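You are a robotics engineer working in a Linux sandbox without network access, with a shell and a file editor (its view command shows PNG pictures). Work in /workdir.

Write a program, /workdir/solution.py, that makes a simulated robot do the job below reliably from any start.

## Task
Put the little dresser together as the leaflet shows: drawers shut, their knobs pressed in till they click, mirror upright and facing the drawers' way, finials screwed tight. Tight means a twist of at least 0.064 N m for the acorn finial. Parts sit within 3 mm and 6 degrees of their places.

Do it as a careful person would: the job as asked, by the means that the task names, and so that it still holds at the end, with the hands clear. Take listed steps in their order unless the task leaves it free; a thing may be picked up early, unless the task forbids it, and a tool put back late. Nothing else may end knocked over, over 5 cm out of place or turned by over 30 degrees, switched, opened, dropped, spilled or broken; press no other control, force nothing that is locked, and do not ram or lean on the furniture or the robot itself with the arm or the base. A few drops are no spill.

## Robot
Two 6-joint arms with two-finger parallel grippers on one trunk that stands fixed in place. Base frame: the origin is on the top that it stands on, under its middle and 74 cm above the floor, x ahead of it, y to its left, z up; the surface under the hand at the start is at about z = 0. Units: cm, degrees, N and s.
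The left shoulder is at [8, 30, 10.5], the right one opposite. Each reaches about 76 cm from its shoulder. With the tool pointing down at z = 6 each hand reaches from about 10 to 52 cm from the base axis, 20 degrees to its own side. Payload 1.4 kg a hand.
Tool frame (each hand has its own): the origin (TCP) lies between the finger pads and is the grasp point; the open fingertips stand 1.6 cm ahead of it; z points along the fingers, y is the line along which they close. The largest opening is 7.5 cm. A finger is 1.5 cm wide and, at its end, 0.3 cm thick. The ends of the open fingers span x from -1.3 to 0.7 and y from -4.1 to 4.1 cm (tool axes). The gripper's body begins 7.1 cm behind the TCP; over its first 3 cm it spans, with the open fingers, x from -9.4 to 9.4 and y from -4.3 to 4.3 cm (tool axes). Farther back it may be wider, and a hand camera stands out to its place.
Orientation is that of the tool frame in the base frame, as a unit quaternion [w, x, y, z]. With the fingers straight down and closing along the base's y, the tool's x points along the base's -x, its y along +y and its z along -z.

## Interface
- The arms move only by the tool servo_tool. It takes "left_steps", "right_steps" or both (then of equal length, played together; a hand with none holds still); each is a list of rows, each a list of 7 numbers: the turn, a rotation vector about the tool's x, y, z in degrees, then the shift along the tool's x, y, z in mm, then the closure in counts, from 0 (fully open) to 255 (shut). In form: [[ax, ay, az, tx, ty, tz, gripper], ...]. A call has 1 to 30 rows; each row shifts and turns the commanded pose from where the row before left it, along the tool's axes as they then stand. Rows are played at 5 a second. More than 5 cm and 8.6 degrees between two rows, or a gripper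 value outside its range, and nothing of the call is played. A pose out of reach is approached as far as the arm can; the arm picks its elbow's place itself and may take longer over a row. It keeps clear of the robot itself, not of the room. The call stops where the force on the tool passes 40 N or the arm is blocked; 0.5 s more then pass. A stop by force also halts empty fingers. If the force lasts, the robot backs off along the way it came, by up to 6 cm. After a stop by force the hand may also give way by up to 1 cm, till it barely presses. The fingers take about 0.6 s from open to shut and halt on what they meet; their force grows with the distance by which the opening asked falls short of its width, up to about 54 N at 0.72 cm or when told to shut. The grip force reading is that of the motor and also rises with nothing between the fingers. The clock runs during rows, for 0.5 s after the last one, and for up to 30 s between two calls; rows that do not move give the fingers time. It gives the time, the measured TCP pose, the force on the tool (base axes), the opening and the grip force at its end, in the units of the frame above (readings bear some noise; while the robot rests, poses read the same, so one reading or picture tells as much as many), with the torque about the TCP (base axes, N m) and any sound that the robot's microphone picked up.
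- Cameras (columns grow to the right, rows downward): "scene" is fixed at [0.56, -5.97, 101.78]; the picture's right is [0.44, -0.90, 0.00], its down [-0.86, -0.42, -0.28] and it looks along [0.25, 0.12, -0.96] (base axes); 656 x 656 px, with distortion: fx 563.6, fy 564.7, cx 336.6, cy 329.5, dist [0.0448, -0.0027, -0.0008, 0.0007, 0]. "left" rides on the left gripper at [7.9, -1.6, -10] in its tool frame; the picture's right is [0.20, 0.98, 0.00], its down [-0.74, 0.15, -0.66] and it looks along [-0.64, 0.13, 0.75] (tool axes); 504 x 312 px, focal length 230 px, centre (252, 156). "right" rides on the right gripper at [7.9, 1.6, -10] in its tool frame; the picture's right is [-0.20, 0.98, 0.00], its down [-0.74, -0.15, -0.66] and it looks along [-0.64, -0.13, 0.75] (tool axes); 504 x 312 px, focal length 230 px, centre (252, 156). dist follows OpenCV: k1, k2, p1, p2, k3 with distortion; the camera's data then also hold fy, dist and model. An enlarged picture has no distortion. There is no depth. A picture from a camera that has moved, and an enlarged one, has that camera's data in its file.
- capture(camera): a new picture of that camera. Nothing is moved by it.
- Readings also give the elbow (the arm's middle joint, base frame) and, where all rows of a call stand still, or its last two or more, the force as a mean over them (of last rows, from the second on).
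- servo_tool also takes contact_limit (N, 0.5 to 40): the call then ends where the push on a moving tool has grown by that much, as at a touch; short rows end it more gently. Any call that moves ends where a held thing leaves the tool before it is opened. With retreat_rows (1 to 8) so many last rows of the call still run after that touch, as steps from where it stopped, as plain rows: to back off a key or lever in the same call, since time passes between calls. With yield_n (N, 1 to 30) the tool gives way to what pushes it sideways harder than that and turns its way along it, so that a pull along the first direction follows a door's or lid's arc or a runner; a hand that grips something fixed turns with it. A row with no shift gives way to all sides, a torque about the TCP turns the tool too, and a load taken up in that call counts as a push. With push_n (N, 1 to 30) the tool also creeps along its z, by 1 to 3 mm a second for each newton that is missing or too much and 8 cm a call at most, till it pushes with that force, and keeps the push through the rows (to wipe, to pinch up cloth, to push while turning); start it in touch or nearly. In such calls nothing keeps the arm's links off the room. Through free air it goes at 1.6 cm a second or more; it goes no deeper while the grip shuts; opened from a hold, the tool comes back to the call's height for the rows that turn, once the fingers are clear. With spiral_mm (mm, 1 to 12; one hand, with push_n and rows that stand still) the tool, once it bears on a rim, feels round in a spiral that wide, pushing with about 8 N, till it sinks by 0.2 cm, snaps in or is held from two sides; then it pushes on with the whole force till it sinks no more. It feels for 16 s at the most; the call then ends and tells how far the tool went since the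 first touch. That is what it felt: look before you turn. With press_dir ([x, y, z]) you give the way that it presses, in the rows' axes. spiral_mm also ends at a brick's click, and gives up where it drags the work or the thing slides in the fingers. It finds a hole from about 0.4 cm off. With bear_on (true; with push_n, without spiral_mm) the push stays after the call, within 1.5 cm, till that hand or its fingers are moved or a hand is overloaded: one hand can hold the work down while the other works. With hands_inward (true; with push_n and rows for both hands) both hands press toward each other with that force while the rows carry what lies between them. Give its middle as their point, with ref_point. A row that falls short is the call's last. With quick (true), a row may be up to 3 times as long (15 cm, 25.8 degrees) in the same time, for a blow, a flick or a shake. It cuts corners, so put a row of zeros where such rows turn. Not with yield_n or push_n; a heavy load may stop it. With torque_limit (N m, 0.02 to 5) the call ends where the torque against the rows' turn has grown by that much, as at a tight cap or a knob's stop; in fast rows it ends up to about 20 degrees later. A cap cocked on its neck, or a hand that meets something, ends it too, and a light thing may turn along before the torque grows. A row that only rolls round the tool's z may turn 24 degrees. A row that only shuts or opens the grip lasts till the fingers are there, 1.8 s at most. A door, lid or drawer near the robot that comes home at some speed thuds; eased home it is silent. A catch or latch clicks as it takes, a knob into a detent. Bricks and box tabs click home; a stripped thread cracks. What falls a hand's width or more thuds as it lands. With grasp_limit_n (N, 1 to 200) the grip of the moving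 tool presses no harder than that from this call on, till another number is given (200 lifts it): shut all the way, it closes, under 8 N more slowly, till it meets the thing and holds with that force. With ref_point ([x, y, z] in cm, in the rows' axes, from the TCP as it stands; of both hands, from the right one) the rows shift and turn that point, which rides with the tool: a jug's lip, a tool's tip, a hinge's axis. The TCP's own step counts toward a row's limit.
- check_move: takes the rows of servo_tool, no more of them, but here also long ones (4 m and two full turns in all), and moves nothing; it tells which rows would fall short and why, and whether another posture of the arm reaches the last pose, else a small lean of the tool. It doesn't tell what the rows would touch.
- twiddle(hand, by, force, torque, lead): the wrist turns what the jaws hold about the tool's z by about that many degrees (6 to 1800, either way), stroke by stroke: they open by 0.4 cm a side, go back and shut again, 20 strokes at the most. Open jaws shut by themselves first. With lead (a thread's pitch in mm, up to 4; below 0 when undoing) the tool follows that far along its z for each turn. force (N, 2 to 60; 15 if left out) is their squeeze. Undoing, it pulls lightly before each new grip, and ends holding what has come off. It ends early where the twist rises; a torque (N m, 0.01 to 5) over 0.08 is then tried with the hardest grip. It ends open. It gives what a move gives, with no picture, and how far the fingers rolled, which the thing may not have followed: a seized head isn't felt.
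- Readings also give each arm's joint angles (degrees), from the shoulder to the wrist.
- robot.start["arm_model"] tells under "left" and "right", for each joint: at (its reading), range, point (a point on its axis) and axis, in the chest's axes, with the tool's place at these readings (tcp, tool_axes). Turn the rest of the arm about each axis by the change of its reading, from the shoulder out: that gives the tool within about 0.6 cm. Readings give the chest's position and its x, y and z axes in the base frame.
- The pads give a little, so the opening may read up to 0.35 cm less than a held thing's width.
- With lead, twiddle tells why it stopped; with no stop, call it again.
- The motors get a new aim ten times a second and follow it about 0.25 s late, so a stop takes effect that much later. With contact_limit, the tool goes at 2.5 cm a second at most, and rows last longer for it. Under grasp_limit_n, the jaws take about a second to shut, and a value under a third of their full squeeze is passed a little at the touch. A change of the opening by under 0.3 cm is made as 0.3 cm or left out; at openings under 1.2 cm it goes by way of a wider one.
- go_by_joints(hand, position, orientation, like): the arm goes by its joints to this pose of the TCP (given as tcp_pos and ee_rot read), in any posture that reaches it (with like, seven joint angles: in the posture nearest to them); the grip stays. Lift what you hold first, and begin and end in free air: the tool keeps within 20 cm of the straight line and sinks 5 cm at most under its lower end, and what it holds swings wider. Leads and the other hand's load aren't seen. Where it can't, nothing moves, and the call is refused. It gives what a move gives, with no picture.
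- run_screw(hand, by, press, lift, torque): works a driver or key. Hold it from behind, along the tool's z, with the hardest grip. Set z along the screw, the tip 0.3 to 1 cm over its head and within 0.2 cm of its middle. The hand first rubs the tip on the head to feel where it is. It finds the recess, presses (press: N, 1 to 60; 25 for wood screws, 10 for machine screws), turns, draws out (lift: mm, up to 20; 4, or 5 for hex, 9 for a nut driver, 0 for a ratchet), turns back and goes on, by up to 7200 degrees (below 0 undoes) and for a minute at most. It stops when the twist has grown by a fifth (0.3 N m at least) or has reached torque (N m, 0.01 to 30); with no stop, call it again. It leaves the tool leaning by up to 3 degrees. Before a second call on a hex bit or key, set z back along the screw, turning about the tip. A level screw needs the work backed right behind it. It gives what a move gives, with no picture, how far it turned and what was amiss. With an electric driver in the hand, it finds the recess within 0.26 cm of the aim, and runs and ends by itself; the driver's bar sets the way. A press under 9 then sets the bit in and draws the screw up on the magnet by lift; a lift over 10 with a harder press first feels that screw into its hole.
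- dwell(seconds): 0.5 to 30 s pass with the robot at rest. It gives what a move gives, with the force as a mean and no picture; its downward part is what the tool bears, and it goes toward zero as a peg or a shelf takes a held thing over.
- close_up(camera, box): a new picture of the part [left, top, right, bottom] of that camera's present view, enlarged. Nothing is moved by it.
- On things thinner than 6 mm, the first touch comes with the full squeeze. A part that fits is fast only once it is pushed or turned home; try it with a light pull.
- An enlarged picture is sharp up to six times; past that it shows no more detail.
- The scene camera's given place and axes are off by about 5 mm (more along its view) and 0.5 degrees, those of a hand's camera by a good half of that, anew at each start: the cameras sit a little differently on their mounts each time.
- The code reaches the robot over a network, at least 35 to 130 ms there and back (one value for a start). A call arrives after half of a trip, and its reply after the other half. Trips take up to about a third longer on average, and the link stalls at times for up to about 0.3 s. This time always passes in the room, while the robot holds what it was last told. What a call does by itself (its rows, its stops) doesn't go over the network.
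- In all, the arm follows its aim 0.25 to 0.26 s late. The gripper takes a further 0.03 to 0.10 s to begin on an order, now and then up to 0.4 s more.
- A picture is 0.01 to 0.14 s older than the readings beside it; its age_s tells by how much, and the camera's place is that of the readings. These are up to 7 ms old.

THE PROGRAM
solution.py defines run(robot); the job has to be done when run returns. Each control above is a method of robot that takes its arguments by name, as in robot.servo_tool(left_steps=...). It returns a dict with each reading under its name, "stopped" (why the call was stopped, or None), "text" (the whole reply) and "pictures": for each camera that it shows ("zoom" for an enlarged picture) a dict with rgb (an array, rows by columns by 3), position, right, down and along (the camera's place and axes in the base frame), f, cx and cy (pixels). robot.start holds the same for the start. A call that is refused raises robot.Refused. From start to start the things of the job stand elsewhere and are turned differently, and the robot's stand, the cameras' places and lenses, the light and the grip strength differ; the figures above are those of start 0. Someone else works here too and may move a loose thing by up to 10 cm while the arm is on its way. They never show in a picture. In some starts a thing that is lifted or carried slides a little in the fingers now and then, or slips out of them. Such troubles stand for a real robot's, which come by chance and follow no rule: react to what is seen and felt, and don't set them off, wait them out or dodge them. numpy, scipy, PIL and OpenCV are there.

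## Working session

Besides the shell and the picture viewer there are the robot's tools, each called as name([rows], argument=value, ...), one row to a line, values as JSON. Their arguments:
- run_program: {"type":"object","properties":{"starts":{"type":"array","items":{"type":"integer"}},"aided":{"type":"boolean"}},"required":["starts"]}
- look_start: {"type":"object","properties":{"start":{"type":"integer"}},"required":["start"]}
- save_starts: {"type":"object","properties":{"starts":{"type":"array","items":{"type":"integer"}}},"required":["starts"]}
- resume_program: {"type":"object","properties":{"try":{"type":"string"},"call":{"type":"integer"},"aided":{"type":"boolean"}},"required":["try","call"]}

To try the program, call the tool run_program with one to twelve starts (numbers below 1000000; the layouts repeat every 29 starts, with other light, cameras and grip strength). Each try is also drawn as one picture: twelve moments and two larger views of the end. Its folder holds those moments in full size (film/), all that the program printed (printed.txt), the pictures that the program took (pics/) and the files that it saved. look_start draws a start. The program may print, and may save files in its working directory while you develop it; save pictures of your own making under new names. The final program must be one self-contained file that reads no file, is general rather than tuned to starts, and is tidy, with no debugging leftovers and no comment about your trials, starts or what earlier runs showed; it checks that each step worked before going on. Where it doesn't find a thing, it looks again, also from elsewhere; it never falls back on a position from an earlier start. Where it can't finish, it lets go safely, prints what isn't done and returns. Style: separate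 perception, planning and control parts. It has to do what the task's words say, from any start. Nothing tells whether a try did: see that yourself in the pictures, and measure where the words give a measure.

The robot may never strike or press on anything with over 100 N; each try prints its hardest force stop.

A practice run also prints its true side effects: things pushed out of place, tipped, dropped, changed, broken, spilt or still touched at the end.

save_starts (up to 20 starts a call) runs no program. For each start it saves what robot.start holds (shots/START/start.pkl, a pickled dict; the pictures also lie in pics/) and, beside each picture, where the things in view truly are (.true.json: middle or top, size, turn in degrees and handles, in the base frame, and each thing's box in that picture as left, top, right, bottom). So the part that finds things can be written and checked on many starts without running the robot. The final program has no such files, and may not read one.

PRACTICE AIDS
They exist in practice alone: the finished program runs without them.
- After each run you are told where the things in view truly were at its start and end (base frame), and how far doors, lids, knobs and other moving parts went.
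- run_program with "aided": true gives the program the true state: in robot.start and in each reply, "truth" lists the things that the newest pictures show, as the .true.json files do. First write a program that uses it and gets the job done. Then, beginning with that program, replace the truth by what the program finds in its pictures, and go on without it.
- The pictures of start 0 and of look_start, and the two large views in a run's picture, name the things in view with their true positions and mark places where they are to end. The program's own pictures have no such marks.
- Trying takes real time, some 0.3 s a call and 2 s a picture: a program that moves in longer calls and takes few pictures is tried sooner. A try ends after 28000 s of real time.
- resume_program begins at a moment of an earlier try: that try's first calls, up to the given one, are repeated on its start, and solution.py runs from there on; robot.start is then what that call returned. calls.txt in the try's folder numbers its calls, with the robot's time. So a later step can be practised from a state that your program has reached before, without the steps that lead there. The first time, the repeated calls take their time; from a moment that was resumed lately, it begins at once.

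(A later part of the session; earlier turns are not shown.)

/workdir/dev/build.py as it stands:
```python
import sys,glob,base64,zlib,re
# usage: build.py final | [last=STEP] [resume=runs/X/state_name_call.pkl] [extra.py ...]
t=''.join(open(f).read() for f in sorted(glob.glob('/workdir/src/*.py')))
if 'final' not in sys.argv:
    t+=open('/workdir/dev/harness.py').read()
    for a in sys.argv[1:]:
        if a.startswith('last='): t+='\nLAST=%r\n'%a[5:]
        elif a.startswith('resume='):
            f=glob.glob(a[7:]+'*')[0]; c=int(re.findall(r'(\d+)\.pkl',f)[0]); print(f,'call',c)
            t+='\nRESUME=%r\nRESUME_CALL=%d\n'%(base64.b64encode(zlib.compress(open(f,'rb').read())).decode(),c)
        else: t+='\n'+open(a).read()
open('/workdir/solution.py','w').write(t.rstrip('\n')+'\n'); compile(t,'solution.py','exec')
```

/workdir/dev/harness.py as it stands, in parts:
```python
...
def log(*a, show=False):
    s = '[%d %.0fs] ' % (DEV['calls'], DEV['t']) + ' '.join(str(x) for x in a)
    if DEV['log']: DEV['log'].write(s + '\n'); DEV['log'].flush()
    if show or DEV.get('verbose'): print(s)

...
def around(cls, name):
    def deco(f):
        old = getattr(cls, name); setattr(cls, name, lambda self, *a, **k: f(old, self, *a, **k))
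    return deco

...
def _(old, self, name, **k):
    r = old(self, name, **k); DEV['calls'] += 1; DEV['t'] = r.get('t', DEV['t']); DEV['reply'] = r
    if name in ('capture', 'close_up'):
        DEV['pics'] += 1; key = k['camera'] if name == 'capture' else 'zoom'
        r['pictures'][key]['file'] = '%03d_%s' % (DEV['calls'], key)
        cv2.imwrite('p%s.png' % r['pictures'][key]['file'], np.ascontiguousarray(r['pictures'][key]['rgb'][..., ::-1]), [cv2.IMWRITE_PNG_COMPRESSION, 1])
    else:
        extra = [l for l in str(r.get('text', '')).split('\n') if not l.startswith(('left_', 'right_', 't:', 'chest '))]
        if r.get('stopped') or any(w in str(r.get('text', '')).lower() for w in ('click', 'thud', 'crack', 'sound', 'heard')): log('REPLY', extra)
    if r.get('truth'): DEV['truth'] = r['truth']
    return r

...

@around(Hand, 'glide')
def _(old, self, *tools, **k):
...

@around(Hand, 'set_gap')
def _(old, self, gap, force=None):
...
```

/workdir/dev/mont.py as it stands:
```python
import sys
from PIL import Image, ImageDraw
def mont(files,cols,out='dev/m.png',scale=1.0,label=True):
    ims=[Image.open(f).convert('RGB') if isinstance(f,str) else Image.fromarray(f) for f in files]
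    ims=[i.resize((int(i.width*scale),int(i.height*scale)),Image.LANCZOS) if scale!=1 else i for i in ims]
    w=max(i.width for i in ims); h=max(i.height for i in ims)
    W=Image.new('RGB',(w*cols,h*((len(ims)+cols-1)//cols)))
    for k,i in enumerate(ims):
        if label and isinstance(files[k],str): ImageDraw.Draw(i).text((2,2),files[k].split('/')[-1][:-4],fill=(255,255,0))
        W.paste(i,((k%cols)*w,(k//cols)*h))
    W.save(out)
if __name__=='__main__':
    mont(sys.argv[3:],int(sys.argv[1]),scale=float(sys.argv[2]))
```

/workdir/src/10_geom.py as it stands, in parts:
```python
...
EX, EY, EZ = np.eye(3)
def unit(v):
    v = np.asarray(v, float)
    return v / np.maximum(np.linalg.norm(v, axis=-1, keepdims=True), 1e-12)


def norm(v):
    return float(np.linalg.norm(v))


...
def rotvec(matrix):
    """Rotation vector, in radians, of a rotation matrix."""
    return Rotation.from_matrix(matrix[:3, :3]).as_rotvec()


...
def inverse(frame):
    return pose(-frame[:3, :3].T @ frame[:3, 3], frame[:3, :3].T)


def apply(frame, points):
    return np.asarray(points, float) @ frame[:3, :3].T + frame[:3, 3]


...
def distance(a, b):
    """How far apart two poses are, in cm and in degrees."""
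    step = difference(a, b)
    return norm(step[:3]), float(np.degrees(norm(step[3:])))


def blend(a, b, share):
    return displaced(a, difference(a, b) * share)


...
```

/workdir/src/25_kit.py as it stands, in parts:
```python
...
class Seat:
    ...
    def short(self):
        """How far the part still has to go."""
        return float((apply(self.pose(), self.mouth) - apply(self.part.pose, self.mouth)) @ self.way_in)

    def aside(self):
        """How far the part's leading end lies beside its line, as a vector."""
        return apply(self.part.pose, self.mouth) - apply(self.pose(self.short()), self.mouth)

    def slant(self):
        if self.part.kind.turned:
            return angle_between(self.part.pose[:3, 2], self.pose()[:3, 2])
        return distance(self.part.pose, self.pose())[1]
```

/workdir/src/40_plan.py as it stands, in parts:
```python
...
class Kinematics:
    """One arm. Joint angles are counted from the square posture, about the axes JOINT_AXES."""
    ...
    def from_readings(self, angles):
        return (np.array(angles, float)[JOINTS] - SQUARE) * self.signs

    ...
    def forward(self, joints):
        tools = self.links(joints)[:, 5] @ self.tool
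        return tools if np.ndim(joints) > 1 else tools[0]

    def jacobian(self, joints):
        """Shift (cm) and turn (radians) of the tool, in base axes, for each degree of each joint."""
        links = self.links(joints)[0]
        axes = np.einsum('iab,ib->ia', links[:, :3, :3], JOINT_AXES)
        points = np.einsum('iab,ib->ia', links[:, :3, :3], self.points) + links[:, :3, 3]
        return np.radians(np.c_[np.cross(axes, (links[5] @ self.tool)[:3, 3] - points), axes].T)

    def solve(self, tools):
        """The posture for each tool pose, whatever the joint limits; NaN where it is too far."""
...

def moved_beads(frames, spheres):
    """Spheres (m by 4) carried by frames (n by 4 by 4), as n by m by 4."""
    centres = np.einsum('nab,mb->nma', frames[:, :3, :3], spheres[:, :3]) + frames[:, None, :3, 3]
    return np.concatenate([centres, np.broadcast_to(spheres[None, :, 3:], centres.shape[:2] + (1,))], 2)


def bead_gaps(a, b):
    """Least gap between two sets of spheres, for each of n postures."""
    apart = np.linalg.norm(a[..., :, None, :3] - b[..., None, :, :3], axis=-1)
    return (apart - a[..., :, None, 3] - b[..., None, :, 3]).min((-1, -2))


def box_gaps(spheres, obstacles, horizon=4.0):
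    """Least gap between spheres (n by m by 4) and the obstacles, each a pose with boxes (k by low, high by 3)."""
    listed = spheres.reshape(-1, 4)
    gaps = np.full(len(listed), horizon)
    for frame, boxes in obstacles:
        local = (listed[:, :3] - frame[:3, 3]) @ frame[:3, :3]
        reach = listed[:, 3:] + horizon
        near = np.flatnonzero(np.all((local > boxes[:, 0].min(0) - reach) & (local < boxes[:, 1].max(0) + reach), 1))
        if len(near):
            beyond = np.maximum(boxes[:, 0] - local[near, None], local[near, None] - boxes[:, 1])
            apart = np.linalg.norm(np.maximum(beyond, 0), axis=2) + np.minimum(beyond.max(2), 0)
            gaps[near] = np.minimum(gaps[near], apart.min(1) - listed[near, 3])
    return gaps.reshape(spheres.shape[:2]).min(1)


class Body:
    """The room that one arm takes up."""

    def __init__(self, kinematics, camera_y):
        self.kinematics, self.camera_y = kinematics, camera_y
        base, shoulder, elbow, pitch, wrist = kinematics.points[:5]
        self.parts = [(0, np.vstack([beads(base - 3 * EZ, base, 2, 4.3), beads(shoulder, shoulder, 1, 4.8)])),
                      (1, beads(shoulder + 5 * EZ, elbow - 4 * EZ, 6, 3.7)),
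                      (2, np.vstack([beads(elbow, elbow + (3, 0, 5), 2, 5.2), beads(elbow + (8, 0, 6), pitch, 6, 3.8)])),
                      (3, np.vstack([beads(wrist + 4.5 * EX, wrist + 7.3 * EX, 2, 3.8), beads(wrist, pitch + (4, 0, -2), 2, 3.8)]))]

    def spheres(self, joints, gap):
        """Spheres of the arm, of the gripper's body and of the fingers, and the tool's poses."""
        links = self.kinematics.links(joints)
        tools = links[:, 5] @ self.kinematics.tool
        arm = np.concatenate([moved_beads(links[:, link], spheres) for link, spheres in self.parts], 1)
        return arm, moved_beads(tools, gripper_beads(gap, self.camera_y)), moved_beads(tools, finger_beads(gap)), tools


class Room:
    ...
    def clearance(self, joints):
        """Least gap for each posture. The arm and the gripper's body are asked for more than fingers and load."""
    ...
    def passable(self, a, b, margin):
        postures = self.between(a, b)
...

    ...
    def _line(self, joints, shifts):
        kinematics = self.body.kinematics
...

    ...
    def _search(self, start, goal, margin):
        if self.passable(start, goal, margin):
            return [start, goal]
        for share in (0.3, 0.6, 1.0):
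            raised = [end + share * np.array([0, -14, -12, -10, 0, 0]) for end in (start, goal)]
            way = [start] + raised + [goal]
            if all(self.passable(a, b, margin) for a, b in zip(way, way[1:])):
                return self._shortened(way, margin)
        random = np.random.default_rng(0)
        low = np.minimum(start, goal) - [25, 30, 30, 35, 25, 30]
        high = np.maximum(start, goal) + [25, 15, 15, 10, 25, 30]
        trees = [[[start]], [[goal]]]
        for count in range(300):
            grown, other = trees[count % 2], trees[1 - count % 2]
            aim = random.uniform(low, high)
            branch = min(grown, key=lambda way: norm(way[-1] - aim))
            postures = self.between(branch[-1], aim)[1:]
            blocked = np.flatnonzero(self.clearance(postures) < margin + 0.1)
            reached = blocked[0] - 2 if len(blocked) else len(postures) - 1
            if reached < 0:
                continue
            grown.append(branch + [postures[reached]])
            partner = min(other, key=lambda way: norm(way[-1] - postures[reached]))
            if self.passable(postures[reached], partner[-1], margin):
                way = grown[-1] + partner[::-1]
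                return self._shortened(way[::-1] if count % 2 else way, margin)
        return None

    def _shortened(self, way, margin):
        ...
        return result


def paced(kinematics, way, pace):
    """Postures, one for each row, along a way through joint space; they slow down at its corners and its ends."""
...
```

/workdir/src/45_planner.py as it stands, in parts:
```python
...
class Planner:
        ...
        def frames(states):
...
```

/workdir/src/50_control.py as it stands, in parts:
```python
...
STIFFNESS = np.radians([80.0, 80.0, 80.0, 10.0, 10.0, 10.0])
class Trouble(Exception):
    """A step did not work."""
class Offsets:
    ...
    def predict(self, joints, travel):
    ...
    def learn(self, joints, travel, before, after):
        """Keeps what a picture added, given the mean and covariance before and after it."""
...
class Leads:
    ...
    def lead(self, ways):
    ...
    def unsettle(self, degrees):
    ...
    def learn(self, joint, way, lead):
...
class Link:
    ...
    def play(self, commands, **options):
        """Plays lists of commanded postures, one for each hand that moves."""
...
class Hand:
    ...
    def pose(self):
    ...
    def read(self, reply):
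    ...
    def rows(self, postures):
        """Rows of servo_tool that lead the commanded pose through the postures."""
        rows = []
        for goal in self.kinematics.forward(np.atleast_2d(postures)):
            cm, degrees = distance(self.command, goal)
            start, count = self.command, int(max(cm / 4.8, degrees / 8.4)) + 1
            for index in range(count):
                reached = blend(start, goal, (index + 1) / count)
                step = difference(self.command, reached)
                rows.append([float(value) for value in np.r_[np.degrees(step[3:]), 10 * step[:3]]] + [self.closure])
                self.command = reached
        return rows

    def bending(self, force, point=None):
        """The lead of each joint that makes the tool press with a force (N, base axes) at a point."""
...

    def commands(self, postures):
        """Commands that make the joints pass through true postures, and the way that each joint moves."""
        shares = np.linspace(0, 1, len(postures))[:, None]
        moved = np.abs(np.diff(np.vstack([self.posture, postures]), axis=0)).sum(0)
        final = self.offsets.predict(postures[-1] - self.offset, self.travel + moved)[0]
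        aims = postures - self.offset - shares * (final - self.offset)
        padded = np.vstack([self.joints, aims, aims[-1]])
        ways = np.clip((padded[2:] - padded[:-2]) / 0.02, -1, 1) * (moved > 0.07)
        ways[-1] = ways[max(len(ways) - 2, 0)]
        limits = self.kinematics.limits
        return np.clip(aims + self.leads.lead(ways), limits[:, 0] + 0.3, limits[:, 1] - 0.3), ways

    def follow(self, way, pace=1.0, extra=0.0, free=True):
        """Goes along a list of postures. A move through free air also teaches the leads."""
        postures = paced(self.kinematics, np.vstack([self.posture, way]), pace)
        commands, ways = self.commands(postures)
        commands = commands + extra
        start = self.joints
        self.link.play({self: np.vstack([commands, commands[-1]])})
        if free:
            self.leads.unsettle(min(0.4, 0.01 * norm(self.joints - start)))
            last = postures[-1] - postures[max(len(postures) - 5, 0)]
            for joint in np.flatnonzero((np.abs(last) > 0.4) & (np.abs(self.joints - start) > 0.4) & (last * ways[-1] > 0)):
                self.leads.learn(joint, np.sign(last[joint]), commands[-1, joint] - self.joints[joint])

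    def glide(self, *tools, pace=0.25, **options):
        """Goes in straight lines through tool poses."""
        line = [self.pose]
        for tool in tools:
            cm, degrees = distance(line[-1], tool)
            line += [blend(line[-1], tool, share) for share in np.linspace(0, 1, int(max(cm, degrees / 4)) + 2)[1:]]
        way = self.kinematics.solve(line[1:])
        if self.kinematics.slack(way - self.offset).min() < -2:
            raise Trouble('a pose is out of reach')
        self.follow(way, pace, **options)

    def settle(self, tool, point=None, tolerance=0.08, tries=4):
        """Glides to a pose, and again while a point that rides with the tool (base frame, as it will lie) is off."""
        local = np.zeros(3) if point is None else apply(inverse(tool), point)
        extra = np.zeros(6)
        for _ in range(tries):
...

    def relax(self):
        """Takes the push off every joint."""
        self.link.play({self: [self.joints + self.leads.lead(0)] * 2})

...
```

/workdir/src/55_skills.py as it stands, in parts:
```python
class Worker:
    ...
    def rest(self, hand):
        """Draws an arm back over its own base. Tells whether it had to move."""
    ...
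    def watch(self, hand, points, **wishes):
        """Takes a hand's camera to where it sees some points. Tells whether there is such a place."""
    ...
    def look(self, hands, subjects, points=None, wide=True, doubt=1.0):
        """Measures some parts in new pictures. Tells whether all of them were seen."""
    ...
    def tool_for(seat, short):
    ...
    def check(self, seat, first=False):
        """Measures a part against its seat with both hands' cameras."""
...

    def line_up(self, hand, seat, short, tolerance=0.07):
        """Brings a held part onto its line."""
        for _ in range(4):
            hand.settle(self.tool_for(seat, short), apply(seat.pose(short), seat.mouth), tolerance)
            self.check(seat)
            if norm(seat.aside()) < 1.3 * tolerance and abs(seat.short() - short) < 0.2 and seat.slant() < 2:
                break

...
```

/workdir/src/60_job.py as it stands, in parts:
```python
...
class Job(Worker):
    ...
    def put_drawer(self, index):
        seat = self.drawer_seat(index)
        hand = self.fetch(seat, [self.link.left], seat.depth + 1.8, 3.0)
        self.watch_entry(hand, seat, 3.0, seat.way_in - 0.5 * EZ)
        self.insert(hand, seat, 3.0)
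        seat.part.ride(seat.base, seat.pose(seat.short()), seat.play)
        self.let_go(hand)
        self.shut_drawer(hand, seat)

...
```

```bash
cd /workdir && python3 - <<'E'
p='src/40_plan.py'; t=open(p).read()
a=t.index('def moved_beads'); b=t.index('class Body')
t=t[:a]+'''def moved_beads(frames, spheres):
    """Spheres (m by 4) carried by frames (n by 4 by 4), as n by m by 4."""
    result = np.empty((len(frames), len(spheres), 4))
    result[..., :3] = spheres[:, :3] @ frames[:, :3, :3].transpose(0, 2, 1) + frames[:, None, :3, 3]
    result[..., 3] = spheres[:, 3]
    return result


def bead_gaps(a, b):
    """Least gap between two sets of spheres, for each of n postures."""
    squares = np.sum(a[..., :3] ** 2, -1)[..., :, None] + np.sum(b[..., :3] ** 2, -1)[..., None, :]
    apart = np.sqrt(np.maximum(squares - 2 * a[..., :3] @ np.swapaxes(b[..., :3], -1, -2), 0))
    return ((apart - b[..., None, :, 3]).min(-1) - a[..., 3]).min(-1)


def box_gaps(spheres, obstacles, horizon=2.5):
    """Least gap between spheres (n by m by 4) and the obstacles, each a pose with boxes (k by low, high by 3)."""
    centres, radii = np.ascontiguousarray(spheres[..., :3].reshape(-1, 3).T), spheres[..., 3].ravel()
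    gaps, reach = np.full(len(radii), horizon), radii + horizon
    for frame, boxes in obstacles:
        local = frame[:3, :3].T @ centres - (frame[:3, 3] @ frame[:3, :3])[:, None]
        low, high = boxes[:, 0].T[..., None], boxes[:, 1].T[..., None]
        near = np.flatnonzero(np.maximum(low.min(1) - local, local - high.max(1)).max(0) < reach)
        if len(near):
            beyond = np.maximum(low - local[:, None, near], local[:, None, near] - high)
            apart = np.sqrt(np.sum(np.maximum(beyond, 0) ** 2, 0)) + np.minimum(beyond.max(0), 0)
            gaps[near] = np.minimum(gaps[near], apart.min(0) - radii[near])
    return gaps.reshape(spheres.shape[:2]).min(1)


'''+t[b:]
t=t.replace('''        for share in (0.3, 0.6, 1.0):
            raised = [end + share * np.array([0, -14, -12, -10, 0, 0]) for end in (start, goal)]
            way = [start] + raised + [goal]
            if all(self.passable(a, b, margin) for a, b in zip(way, way[1:])):
                return self._shortened(way, margin)
''','''        detours = [[self._line(end, [rise * EZ])[0] for end in (start, goal)] for rise in (4, 8, 12, 17)]
        detours += [[end + share * np.array([0, -14, -12, -10, 0, 0]) for end in (start, goal)] for share in (0.5, 1.0)]
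        for first, second in detours + list(itertools.product(*zip(*detours[1::2]))):
            way = [start, first, second, goal]
            if self.clearance([first, second]).min() >= margin and all(self.passable(a, b, margin) for a, b in zip(way, way[1:])):
                return self._shortened(way, margin)
''')
open(p,'w').write(t)

p='src/50_control.py'; t=open(p).read()
a=t.index('    def commands(self'); b=t.index('    def relax')
t=t[:a]+'''    def commands(self, postures):
        """Commands that make the joints pass through true postures, and the way that each joint moves."""
        shares = np.linspace(0, 1, len(postures))[:, None]
        moved = np.abs(np.diff(np.vstack([self.posture, postures]), axis=0)).sum(0)
        final = self.offsets.predict(postures[-1] - self.offset, self.travel + moved)[0]
        aims = postures - self.offset - shares * (final - self.offset)
        padded = np.vstack([self.joints, aims, aims[-1]])
        ways = np.clip((padded[2:] - padded[:-2]) / 0.02, -1, 1) * (moved > 0.1)
        ways[-1] = ways[max(len(ways) - 2, 0)]
        staying = np.clip(self.kinematics.solve(self.command), *(self.joints + self.leads.lead(way) for way in (-0.6, 0.6)))
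        return np.where(moved > 0.1, aims + self.leads.lead(ways), staying), ways

    def follow(self, way, pace=1.0, free=True):
        """Goes along a list of postures. A move through free air also teaches the leads."""
        postures = paced(self.kinematics, np.vstack([self.posture, way]), pace)
        commands, ways = self.commands(postures)
        start, wanted = self.joints, postures[-1] - self.posture
        self.link.play({self: np.vstack([commands, commands[-1]])})
        if free:
            self.leads.unsettle(min(0.4, 0.1 + 0.01 * norm(self.joints - start)))
            steady = np.all(ways[-4:] * ways[-1] > 0.5, 0) & (np.abs(wanted) > 0.1)
            for joint in np.flatnonzero(steady):
                self.leads.learn(joint, np.sign(ways[-1, joint]), commands[-1, joint] - self.joints[joint])

    def line(self, *tools):
        """Postures along straight lines through tool poses."""
        line = [self.pose]
        for tool in tools:
            cm, degrees = distance(line[-1], tool)
            line += [blend(line[-1], tool, share) for share in np.linspace(0, 1, int(max(cm, degrees / 4)) + 2)[1:]]
        way = self.kinematics.solve(line[1:])
        if self.kinematics.slack(way - self.offset).min() < -2:
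            raise Trouble('a pose is out of reach')
        return way

    def glide(self, *tools, pace=0.25, free=True):
        self.follow(self.line(*tools), pace, free)

    def settle(self, tool, point=None, tolerance=0.08, tries=4):
        """Glides to a pose, and again while a point that rides with the tool (base frame, as it will lie) is off."""
        local = np.zeros(3) if point is None else apply(inverse(tool), point)
        for _ in range(tries):
            if norm(apply(self.pose, local) - apply(tool, local)) < tolerance and distance(self.pose, tool)[1] < 1.2:
                break
            self.glide(tool)

    def pressing(self, tool, force, point, sway=0.0, rows=8, since=0.0):
        """Commands that go to a pose while a force at a point grows from the share since. Sway circles it sideways."""
        shares = np.linspace(0, 1, rows + 1)[1:]
        across = unit(np.cross(force, (0.8, 0.1, 0.6)))
        angles, radii = np.arange(rows) * np.radians(55), sway * np.minimum(np.minimum(3 * shares, 6 * (1 - shares)), 1)
        circle = radii[:, None] * (np.outer(np.cos(angles), across) + np.outer(np.sin(angles), np.cross(unit(force), across)))
        tools = [pose(aside) @ blend(self.pose, tool, min(2 * share, 1)) for aside, share in zip(circle, shares)]
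        return self.commands(self.kinematics.solve(tools))[0] + np.outer(since + (1 - since) * shares, self.bending(force, point))

    def press(self, *arguments, **options):
        commands = self.pressing(*arguments, **options)
        self.link.play({self: np.vstack([commands, commands[-1]])})

    def easing(self):
        """Commands that take the push off every joint."""
        now, slack = self.kinematics.solve(self.command), self.joints + self.leads.lead(0)
        return np.linspace(now, slack, int(np.abs(slack - now).max() / 2.5) + 3)[1:]

'''+t[b:]
t=t.replace('''        """Takes the push off every joint."""
        self.link.play({self: [self.joints + self.leads.lead(0)] * 2})''','''        self.link.play({self: self.easing()})''')
t=t.replace('''        for goal in self.kinematics.forward(np.atleast_2d(postures)):''','''        limits = self.kinematics.limits
        for goal in self.kinematics.forward(np.clip(np.atleast_2d(postures), limits[:, 0] + 0.3, limits[:, 1] - 0.3)):''')
open(p,'w').write(t)

p='src/55_skills.py'; t=open(p).read()
a=t.index('    def line_up(self')
t=t[:a]+'''    def line_up(self, hand, seat, short, tolerance=0.1):
        """Brings a held part onto its line."""
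        for _ in range(3):
            hand.settle(self.tool_for(seat, short), apply(seat.pose(short), seat.mouth), tolerance, 3)
            self.check(seat)
            if norm(seat.aside()) < 1.3 * tolerance and abs(seat.short() - short) < 0.25 and seat.slant() < 2:
                break

    def insert(self, hand, seat, until, force):
        """Puts a held part into its seat as far as until."""
        self.check(seat, first=True)
        for _ in range(4):
            self.line_up(hand, seat, seat.depth + 0.35)
            hand.glide(self.tool_for(seat, seat.depth - 0.25), pace=0.06, free=False)
            for index, sway in enumerate((0.15, 0.35, 0.6)):
                hand.press(self.tool_for(seat, seat.depth - 0.45), force * seat.way_in, seat.entry, sway, 14, min(index, 1))
                if seat.short() < seat.depth - 0.55:
                    break
            hand.relax()
            self.check(seat)
            if seat.short() < seat.depth - 0.45:
                break
        else:
            raise Trouble(f'the {seat.part.name} would not go in')
        hand.glide(self.tool_for(seat, until), pace=0.15, free=False)
'''
open(p,'w').write(t)
p='src/60_job.py'; t=open(p).read()
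t=t.replace("self.insert(hand, seat, 3.0)","self.insert(hand, seat, 3.0, 1.2)")
open(p,'w').write(t)
p='dev/harness.py'; t=open(p).read()
t=t.replace('''@around(Hand, 'set_gap')''','''@around(Hand, 'press')
def _(old, self, tool, force, point, *a, **k):
    local = apply(inverse(self.pose), point); old(self, tool, force, point, *a, **k)
    log('  press', self.side, force.round(1), a, 'moved', apply(self.pose, local) - point, 'turned', np.degrees(rotvec(self.pose @ inverse(tool))).round(1))

@around(Hand, 'set_gap')''')
open(p,'w').write(t)
E
cat > dev/x2.py <<'E'
def inspect(self):
    B=self.bench; L,R=self.link.hands
    def shoot(hand,part,point,toward,size=2.0):
        pts=apply(part.pose,np.array(point)+size*np.array(list(itertools.product((-1,1),repeat=3))))
        try:
            if not self.watch(hand,pts*0.2+0.8*pts.mean(0),toward=np.array(toward,float)): return log('no vantage',point)
        except Trouble as t: return log('trouble',t)
        self.look([hand],[part]); self.look([hand],[part],pts,False,0.3)
    self.rest(R)
    C=B.chest
    for point,toward in (((-10,-5.9,4),(1,-0.4,-0.4)),((-10,-5.9,4),(1,0.2,-1)),((0,-5.9,4),(1,-0.6,-0.3)),((-8.8,2.4,8.9),(0.3,-0.3,-1)),((-8.8,2.4,8.9),(1,-0.3,-0.5)),((-11.7,0,4),(0.2,-1,-0.5))):
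        shoot(L,C,point,toward)
    shoot(L,B.drawers[1],(0,-1.3,0),(1,-0.3,-0.6)); shoot(L,B.drawers[0],(4,9.6,2.2),(0.1,0,-1)); shoot(L,B.knobs[0],(0,0,0),(0.2,-1,-1),1.2); shoot(L,B.knobs[0],(0,0,0),(0,0,-1),1.2)
    self.rest(L)
    for point,toward in (((10,-5.9,4),(1,0.4,-0.4)),((0,-5.9,4),(1,0.5,-0.5)),((8.8,2.4,8.9),(0.3,0.3,-1)),((5,2.4,7.9),(0.1,1,-1))):
        shoot(R,C,point,toward)
    self.rest(R)
_steps=Job.steps
Job.steps=lambda self: _steps(self)[:2]+[('inspect',lambda: inspect(self))]+_steps(self)[2:]
E
cd dev; python3 mock.py 7 0 2>&1 | cut -c1-200; cd ..; python3 dev/build.py dev/x2.py last=drawer1
```

```text
7 [63 152s] end pics 30 cpu 2 wall 2
0 [53 133s] end pics 27 cpu 2 wall 2
```

run_program(starts=[0])

```text
start 0: the program ran to its end; ended at 182 s after 109 calls; force stops 0; side effects: none; picture: runs/013_start0/film.png
truly, at the start (base frame, cm): little teal chest middle [26.8, 3.8, 4.9], turned -90.0 degrees; little drawer middle [21.5, 24.2, 2.8], turned -90.0 degrees; little drawer middle [35.0, 24.3, 2.8], turned -90.0 degrees; scalloped rail middle [26.4, -19.7, 2.4], turned -90.0 degrees; mirror post middle [19.3, -14.3, 8.4], turned -90.0 degrees; mirror post middle [19.4, -20.3, 8.4], turned 90.0 degrees; arched mirror middle [34.4, -19.7, 7.8], turned -90.0 degrees; brass drawer knob middle [20.7, 35.3, 2.4], turned -90.0 degrees; brass drawer knob middle [28.7, 35.3, 2.4], turned -90.0 degrees; acorn finial middle [16.5, -26.1, 1.8], turned 158.0 degrees; acorn finial middle [29.7, -29.8, 1.8], turned 124.0 degrees; yellow t-shirt middle [58.9, 20.6, 3.5], its own corners (two of the hem, then the upper outer ends) [[61.3, 14.6, 0.1], [56.6, 19.7, 0.1], [60.0, 31.2, 0.1], [62.8, 23.0, 0.1]], the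 middle of its top edge [61.0, 22.2, 7.7], 17% lying open; dresser leaflet middle [58.4, -11.0, 13.3], turned -90.0 degrees; dresser project board middle [28.7, 3.8, 1.4], turned -90.0 degrees
truly, at the end (base frame, cm): little teal chest middle [32.7, 3.8, 4.9], turned -90.0 degrees; little drawer middle [31.1, -1.5, 4.6], turned -89.0 degrees; little drawer middle [36.2, 24.8, 2.8], turned -90.0 degrees; scalloped rail middle [26.4, -19.7, 2.4], turned -90.0 degrees; mirror post middle [19.3, -14.3, 8.4], turned -90.0 degrees; mirror post middle [19.4, -20.3, 8.4], turned 90.0 degrees; arched mirror middle [34.4, -19.7, 7.8], turned -90.0 degrees; brass drawer knob middle [20.8, 35.3, 2.4], turned -90.0 degrees; brass drawer knob middle [28.8, 35.3, 2.4], turned -90.0 degrees; acorn finial middle [16.5, -26.1, 1.8], turned 158.0 degrees; acorn finial middle [29.7, -29.8, 1.8], turned 124.0 degrees; dresser project board middle [28.7, 3.8, 1.4], turned -90.0 degrees; dresser leaflet middle [58.4, -11.0, 13.3], turned -90.0 degrees; yellow t-shirt middle [58.9, 20.6, 3.5], its own corners (two of the hem, then the upper outer ends) [[61.3, 14.6, 0.1], [56.6, 19.7, 0.1], [60.0, 31.2, 0.1], [62.8, 23.0, 0.1]], the middle of its top edge [61.0, 22.2, 7.7], 17% lying open
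[109 182s] FAILED drawer1 Trouble('the fingers missed the drawer')
[109 182s] end pics 49 cpu 18 wall 220
```

```bash
cd /workdir && sed -n '/== drawer0/,$p' runs/013_start0/log.txt | sed 's/want.*left \[/[/' | cut -c1-150 | head -62; ls runs/013_start0/p*.png | xargs -n1 basename | tr '\n' ' '
```

```text
[56 91s] == drawer0
[56 91s] take drawer left z [-0.03  0.   -1.  ] x [ 0.01  1.   -0.  ] depth 0.7 score 3.69
[57 92s]   gap left 2.9 None -> 3.1 0.1
[58 97s]  travel left to [16.4  24.61  8.23] q [-42. -28.  45. -16.  -1. -49.] left [ 0.37 -0.77 -0.03 -0.32 -0.06 -0.32] cpu 0.0
[59 97s]   measure 1 drawer ev 0.77/320 mv 0.25/0.2 hands 0.28/0.5 0.00/0.0 cpu 0.1
[60 99s]   glide left [ 0.12  0.44  0.14  0.17 -0.2   0.1 ] err [-0.16  0.09 -0.13]
[61 99s]   measure 1 drawer ev 0.76/320 mv 0.06/0.4 hands 0.19/0.2 0.00/0.0 cpu 0.1
[62 101s]   glide left [-0.34 -0.4  -0.05  0.08  0.05 -0.06] err [ 0.01 -0.07  0.09]
[63 103s]   gap left 0 30 -> 1.48 27.9
[64 105s]   glide left [-0.    0.51 -0.12  0.02 -0.05  0.05] err [ 0.   -0.02 -0.04]
[65 110s]  travel left to [14.38 -1.26  5.95] q [-77.  22.   3. -25.  -0. -14.] left [ 0.22  0.34 -0.13  0.22 -0.11 -0.12] cpu 0.1
[66 114s]  travel right to [35.59 -6.49 25.54] q [ 18.  14. -17. -13.  39. -65.] left [ 0.09  0.23  0.09 -0.12  1.27 -0.43] cpu 0.0
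[70 114s]   measure 4 drawer ev 0.70/1104 mv 0.42/0.7 chest ev 0.62/797 mv 0.11/0.1 hands 0.38/1.1 0.26/0.6 cpu 0.6
[70 114s]  check drawer in -2.00 aside [ 0.4   0.   -0.33] turn [-0.4 -0.5  0.2]
[71 117s]   glide left [-0.11  0.19  0.25 -0.13  0.09  0.32] err [-0.09  0.07 -0.2 ]
[72 118s]   glide left [0.29 0.1  0.04 0.17 0.09 0.02] err [ 0.15  0.15 -0.05]
[73 119s]   glide left [-0.11  0.09  0.05 -0.14  0.09  0.12] err [-0.04 -0.04 -0.07]
[75 119s]   measure 2 drawer ev 0.71/585 mv 0.20/0.5 chest ev 0.67/428 mv 0.04/0.1 hands 0.21/0.3 0.04/0.2 cpu 0.3
[75 119s]  check drawer in -0.45 aside [0.15 0.   0.06] turn [-0.  -0.4 -0.1]
[76 121s]   glide left [-0.07  0.02 -0.18 -0.05  0.15 -0.04] err [ 0.04 -0.11  0.05]
[77 122s]   glide left [-0.07  0.02  0.12 -0.05  0.04 -0.04] err [-0.04  0.03 -0.06]
[79 122s]   measure 2 drawer ev 0.71/537 mv 0.06/0.4 chest ev 0.71/426 mv 0.01/0.0 hands 0.04/0.1 0.03/0.0 cpu 0.2
[79 122s]  check drawer in -0.34 aside [ 0.05  0.   -0.04] turn [-0.4 -0.   0.1]
[80 124s]   glide left [ 0.06 -0.21  0.41 -0.16 -0.04  0.05] err [-0.02  0.13 -0.05]
[81 128s]   press left [ 1.2 -0.  -0. ] (0.15, 14, 0) moved [ 0.42  0.01 -0.03] turned [-0.1 -0.7 -0. ]
[84 129s]   measure 2 drawer ev 0.79/488 mv 0.13/0.2 chest ev 0.64/412 mv 0.02/0.0 hands 0.13/0.3 0.06/0.1 cpu 0.2
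[84 129s]  check drawer in 0.66 aside [-0.03  0.    0.08] turn [ 0.8 -0.1  0.1]
[85 133s]   glide left [ 0.33  0.37 -0.39 -0.04  0.45 -0.52] err [ 0.41 -0.01 -0.07]
[87 136s]   gap left 3.08 None -> 3.17 0.0
[88 137s]   glide left [-0.09 -0.72 -0.26  0.17  0.    0.12] err [-0.04 -0.07  0.52]
[90 137s]   measure 2 drawer ev 0.81/228 mv 0.10/0.4 chest ev 0.62/475 mv 0.03/0.1 hands 0.13/0.3 0.03/0.0 cpu 0.3
[91 140s]   gap left 0 None -> 0.0 0.2
[93 152s]  travel left to [19.23 -1.3   6.88] q [-85.  11.  24. -41.  50.  82.] left [-1.51  1.23  0.82 -0.31  0.11  1.97] cpu 0.3
[94 157s]   glide left [ 0.13 -0.22  0.86 -1.21  0.07  0.06] err [ 0.09  0.04 -0.19]
[95 159s]   glide left [-0.16  0.01  0.21 -0.21  0.31  0.49] err [-0.02 -0.02 -0.04]
[97 159s]   measure 2 drawer ev 0.76/120 mv 0.13/0.3 chest ev 0.56/429 mv 0.02/0.1 hands 0.54/0.4 0.02/0.1 cpu 0.3
[97 159s] == drawer1
[97 159s] take drawer left z [-0.03  0.   -1.  ] x [0. 1. 0.] depth 0.7 score 3.69
[98 161s]   gap left 2.9 None -> 2.9 0.0
[100 170s]  travel left to [30.02 24.09  8.63] q [-22.  -1.  25. -23.  -1. -68.] left [ 1.11 -1.99  2.37 -1.88 -0.69 -2.08] cpu 0.1
[101 170s]   measure 1 drawer ev 0.76/320 mv 0.02/0.3 hands 0.09/0.3 0.00/0.0 cpu 0.1
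[102 172s]   glide left [ 0.9  -0.83  2.17 -0.44 -0.21 -1.14] err [-0.67  0.67 -0.55]
[103 172s]   measure 1 drawer ev 0.80/320 mv 0.02/0.1 hands 0.10/0.1 0.00/0.0 cpu 0.1
[104 175s]   glide left [ 0.68  2.49  3.87 -3.49  0.21 -0.66] err [-0.65  0.67 -2.59]
[105 176s]   glide left [ 0.68  2.6   3.27 -3.2  -0.1  -0.57] err [-0.52  0.52 -2.41]
[106 178s]   gap left 0 30 -> 0.0 9.6
[108 181s]   gap left 2.9 None -> 2.88 0.1
[109 182s]   glide left [-0.09 -0.8  -0.51  1.37 -0.1   0.  ] err [-0.3   0.05  0.55]
[109 182s] FAILED drawer1 Trouble('the fingers missed the drawer')
[109 182s] Traceback (most recent call last):
  File "solution.py", line 2001, in run
    try: job.attempt(name, step) if hasattr(job, 'attempt') else step()
                                                                 ~~~~^^
  File "solution.py", line 1892, in <lambda>
    ('drawer1', lambda: self.put_drawer(1))]
                        ~~~~~~~~~~~~~~~^^^
  File "solution.py", line 1871, in put_drawer
    hand = self.fetch(seat, [self.link.left], seat.depth + 1.8, 3.0)
  File "solution.py", line 1788, in fetch
    self.take(part, choice)
    ~~~~~~~~~^^^^^^^^^^^^^^
  File "solution.py", line 1926, in <lambda>
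p003_left.png p005_zoom.png p012_left.png p015_left.png p016_zoom.png p018_left.png p019_zoom.png p020_left.png p021_zoom.png p023_left.png p024_zoom.png p026_left.png p027_zoom.png p029_left.png p030_zoom.png p032_left.png p033_zoom.png p035_left.png p036_zoom.png p038_left.png p039_zoom.png p041_left.png p042_zoom.png p045_right.png p046_zoom.png p048_right.png p049_zoom.png p051_right.png p052_zoom.png p054_right.png p055_zoom.png p059_left.png p061_zoom.png p067_left.png p068_right.png p069_zoom.png p070_zoom.png p074_zoom.png p075_zoom.png p078_zoom.png p079_zoom.png p083_zoom.png p084_zoom.png p089_left.png p090_right.png p096_left.png p097_right.png p101_left.png p103_zoom.png 
```

```bash
cd /workdir && sed -n 90,101p runs/013_start0/calls.txt | tr '\n' ';'; ls runs/013_start0/film; python3 dev/mont.py 3 0.98 runs/013_start0/p0{16,19,21,24,27,30,33,36,39,42,46,52}_zoom.png
```

```text
90 137.6 s capture;91 140.1 s servo_tool;92 147.1 s servo_tool;93 152.3 s servo_tool;94 156.9 s servo_tool;95 158.9 s servo_tool;96 159.0 s capture;97 159.1 s capture;98 160.7 s servo_tool;99 167.5 s servo_tool;100 170.3 s servo_tool;101 170.4 s capture;00_0s.png
01_15s.png
02_26s.png
03_48s.png
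04_64s.png
05_80s.png
06_92s.png
07_103s.png
08_117s.png
09_147s.png
10_167s.png
11_182s.png
```

View /workdir/dev/m.png

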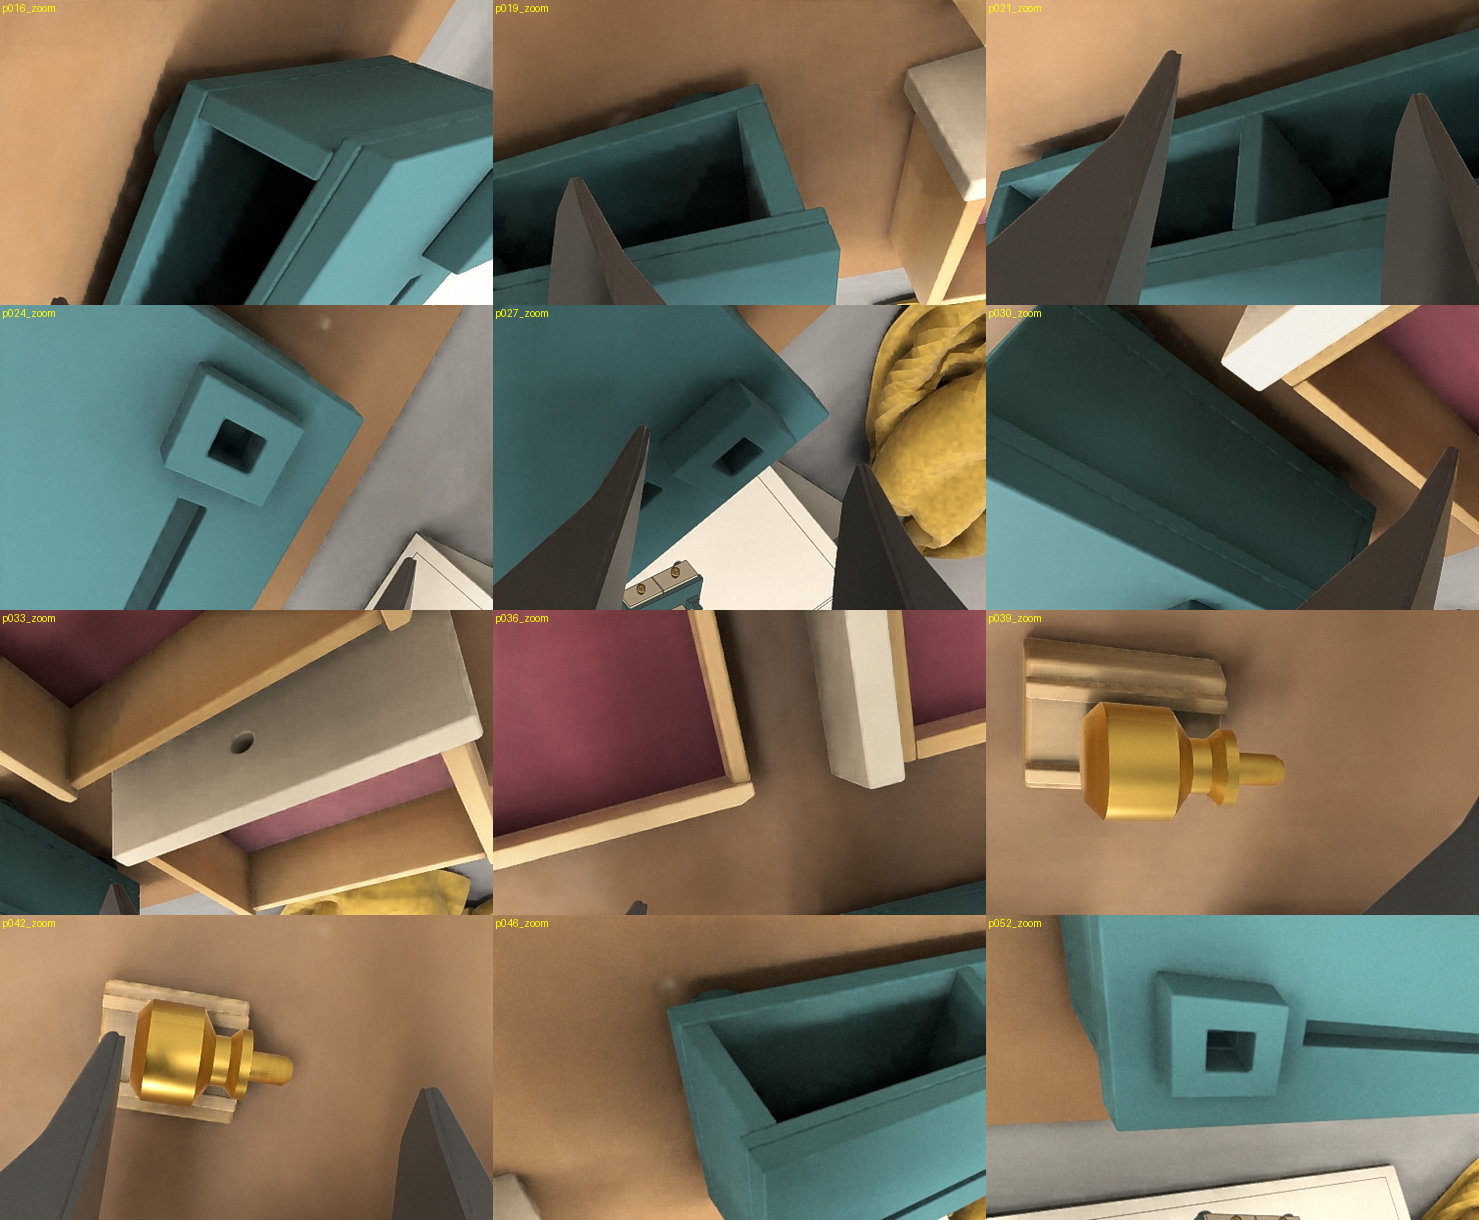

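```bash
cd /workdir && python3 dev/mont.py 3 0.75 runs/013_start0/film/{09,10,11}*.png
```

```text
(no output)
```

View /workdir/dev/m.png

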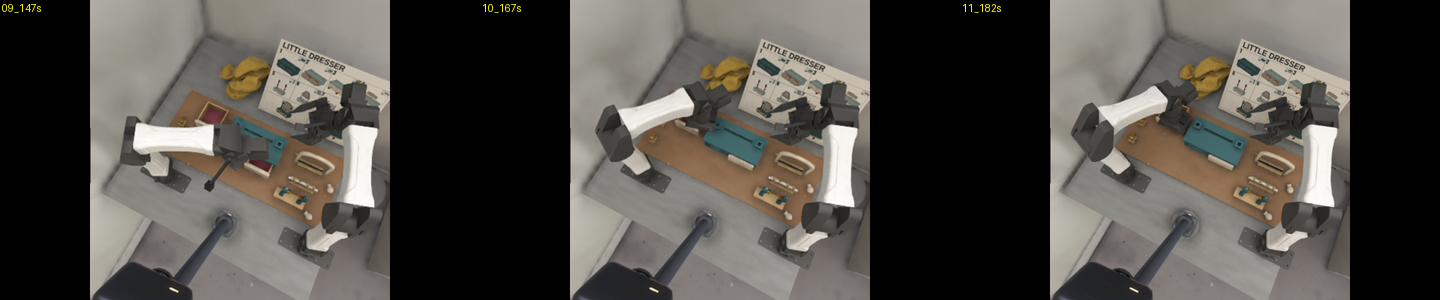

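```bash
cd /workdir/dev && cat > t12.py <<'E'
from lib import *
for st in (0,16):
    L=pickle.load(open(f'/workdir/runs/010_start{st}/log.pkl','rb'))[0]
    S=pickle.load(open(f'/workdir/shots/{st}/start.pkl','rb'))
    k=Kinematics(S['arm_model']['left'],np.array(S['chest position'])); D=[];F=[];LL=[];TT=[]
    for e in L:
        r=e['r']; q=k.from_readings(r['left_joint angles']); f=np.array(r.get('left_mean force',r['left_force']))
        tau=np.degrees(k.jacobian(q).T@np.r_[f/100,r['left_moment']]); LL.append(e['cmd']-q); TT.append(-tau/STIFFNESS); D.append(TT[-1]-LL[-1]); F.append(k.forward(q)[:3,3]-r['left_tcp_pos'])
    D=np.array(D); LL=np.array(LL); TT=np.array(TT); print('diff mean',D.mean(0),'sd',D.std(0),'max',np.abs(D-D.mean(0)).max(0),'fk',np.mean(F,0),np.std(F,0))
    print(' slope',np.array([np.polyfit(LL[:,j],TT[:,j],1)[0] for j in range(6)]))
print([a for a in L[5]['r'] if 'left' in a], L[5]['r']['text'][:200])
E
python3 t12.py
```

```text
diff mean [-0.26 -0.02  0.13  0.29  0.24  0.  ] sd [0.33 0.52 0.44 2.83 0.99 0.6 ] max [ 1.22  2.15  1.14 13.53  4.63  1.8 ] fk [-0.01  0.   -0.01] [0.02 0.02 0.02]
 slope [ 0.38  0.47  0.66 -0.37  0.89  0.31]
diff mean [ 0.1   0.04 -0.24  0.04  0.03 -0.16] sd [0.27 0.54 0.5  3.21 0.88 0.63] max [ 0.73  2.5   1.2  13.55  4.37  1.91] fk [0.01 0.02 0.01] [0.02 0.02 0.02]
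 slope [ 0.39  0.5   0.68 -1.04  0.91  0.33]
['left_tcp_pos', 'left_ee_rot', 'left_force', 'left_moment', 'left_finger_gap', 'left_grasp_force', 'left_joint angles', 'left_elbow', "left joints allow a turn about the tool's z of"] t: 8.7
left_tcp_pos: [24.91, 6.04, 15.57]
left_ee_rot: [0.085, 0.305, 0.948, -0.035]
left_force: [0.5, -0.4, 2.9]
left_moment: [0.03, 0.07, -0.1]
left_finger_gap: 7.51
left_grasp_force: 0.1
left_joint
```

```bash
cd /workdir && python3 - <<'E'
p='dev/harness.py'; t=open(p).read()
t=t.replace("""        if r.get('stopped') or any(w in str(r.get('text', '')).lower() for w in ('click', 'thud', 'crack', 'sound', 'heard')): log('REPLY', extra)""",
"""        extra = [l for l in extra if l.strip() and 'joints allow a turn' not in l]
        if extra or r.get('stopped'): log('REPLY', extra, r.get('stopped'), [a for a in r if not a.startswith(('left', 'right', 'chest')) and a not in ('t', 'text', 'stopped', 'pictures')])""")
t=t.replace("""@around(Hand, 'glide')""","""@around(Hand, 'rows')
def _(old, self, postures):
    slack = self.kinematics.slack(np.atleast_2d(postures))
    if slack.min() < 2.5: log('  near limit', self.side, np.atleast_2d(postures)[slack.argmin()].round(1))
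    return old(self, postures)

@around(Hand, 'glide')""")
open(p,'w').write(t)
E
ls runs/013_start0/state*; python3 dev/build.py dev/x2.py last=drawer0 resume=runs/013_start0/state_drawer0
```

```text
runs/013_start0/state_chest_0.pkl
runs/013_start0/state_drawer0_56.pkl
runs/013_start0/state_drawer1_97.pkl
runs/013_start0/state_inspect_12.pkl
runs/013_start0/state_survey_0.pkl
runs/013_start0/state_drawer0_56.pkl call 56
```

resume_program(try="013_start0", call=56)

```text
start 0: the program ran to its end; ended at 229 s after 99 calls; force stops 0; side effects: none; picture: runs/014_start0/film.png
truly, at the start (base frame, cm): little teal chest middle [26.8, 3.8, 4.9], turned -90.0 degrees; little drawer middle [21.5, 24.2, 2.8], turned -90.0 degrees; little drawer middle [35.0, 24.3, 2.8], turned -90.0 degrees; scalloped rail middle [26.4, -19.7, 2.4], turned -90.0 degrees; mirror post middle [19.3, -14.3, 8.4], turned -90.0 degrees; mirror post middle [19.4, -20.3, 8.4], turned 90.0 degrees; arched mirror middle [34.4, -19.7, 7.8], turned -90.0 degrees; brass drawer knob middle [20.7, 35.3, 2.4], turned -90.0 degrees; brass drawer knob middle [28.7, 35.3, 2.4], turned -90.0 degrees; acorn finial middle [16.5, -26.1, 1.8], turned 158.0 degrees; acorn finial middle [29.7, -29.8, 1.8], turned 124.0 degrees; yellow t-shirt middle [58.9, 20.6, 3.5], its own corners (two of the hem, then the upper outer ends) [[61.3, 14.6, 0.1], [56.6, 19.7, 0.1], [60.0, 31.2, 0.1], [62.8, 23.0, 0.1]], the middle of its top edge [61.0, 22.2, 7.7], 17% lying open; dresser leaflet middle [58.4, -11.0, 13.3], turned -90.0 degrees; dresser project board middle [28.7, 3.8, 1.4], turned -90.0 degrees
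truly, at the end (base frame, cm): little teal chest middle [36.4, 3.6, 4.9], turned -64.0 degrees; little drawer middle [31.1, -4.1, 4.5], turned -99.0 degrees; little drawer middle [35.0, 24.3, 2.8], turned -90.0 degrees; scalloped rail middle [26.4, -19.7, 2.4], turned -90.0 degrees; mirror post middle [19.4, -15.2, 8.3], turned -90.0 degrees; mirror post middle [19.4, -20.3, 8.4], turned 90.0 degrees; arched mirror middle [34.4, -19.7, 7.8], turned -90.0 degrees; brass drawer knob middle [20.8, 35.3, 2.4], turned -90.0 degrees; brass drawer knob middle [28.8, 35.3, 2.4], turned -90.0 degrees; acorn finial middle [16.5, -26.1, 1.8], turned 158.0 degrees; acorn finial middle [29.7, -29.8, 1.8], turned 124.0 degrees; dresser project board middle [28.7, 3.8, 1.4], turned -90.0 degrees; dresser leaflet middle [58.4, -11.0, 13.3], turned -90.0 degrees; yellow t-shirt middle [58.9, 20.6, 3.5], its own corners (two of the hem, then the upper outer ends) [[61.3, 14.6, 0.1], [56.6, 19.7, 0.1], [60.0, 31.2, 0.1], [62.8, 23.0, 0.1]], the middle of its top edge [61.0, 22.2, 7.7], 17% lying open
[155 228s] end pics 38 cpu 7 wall 291
```

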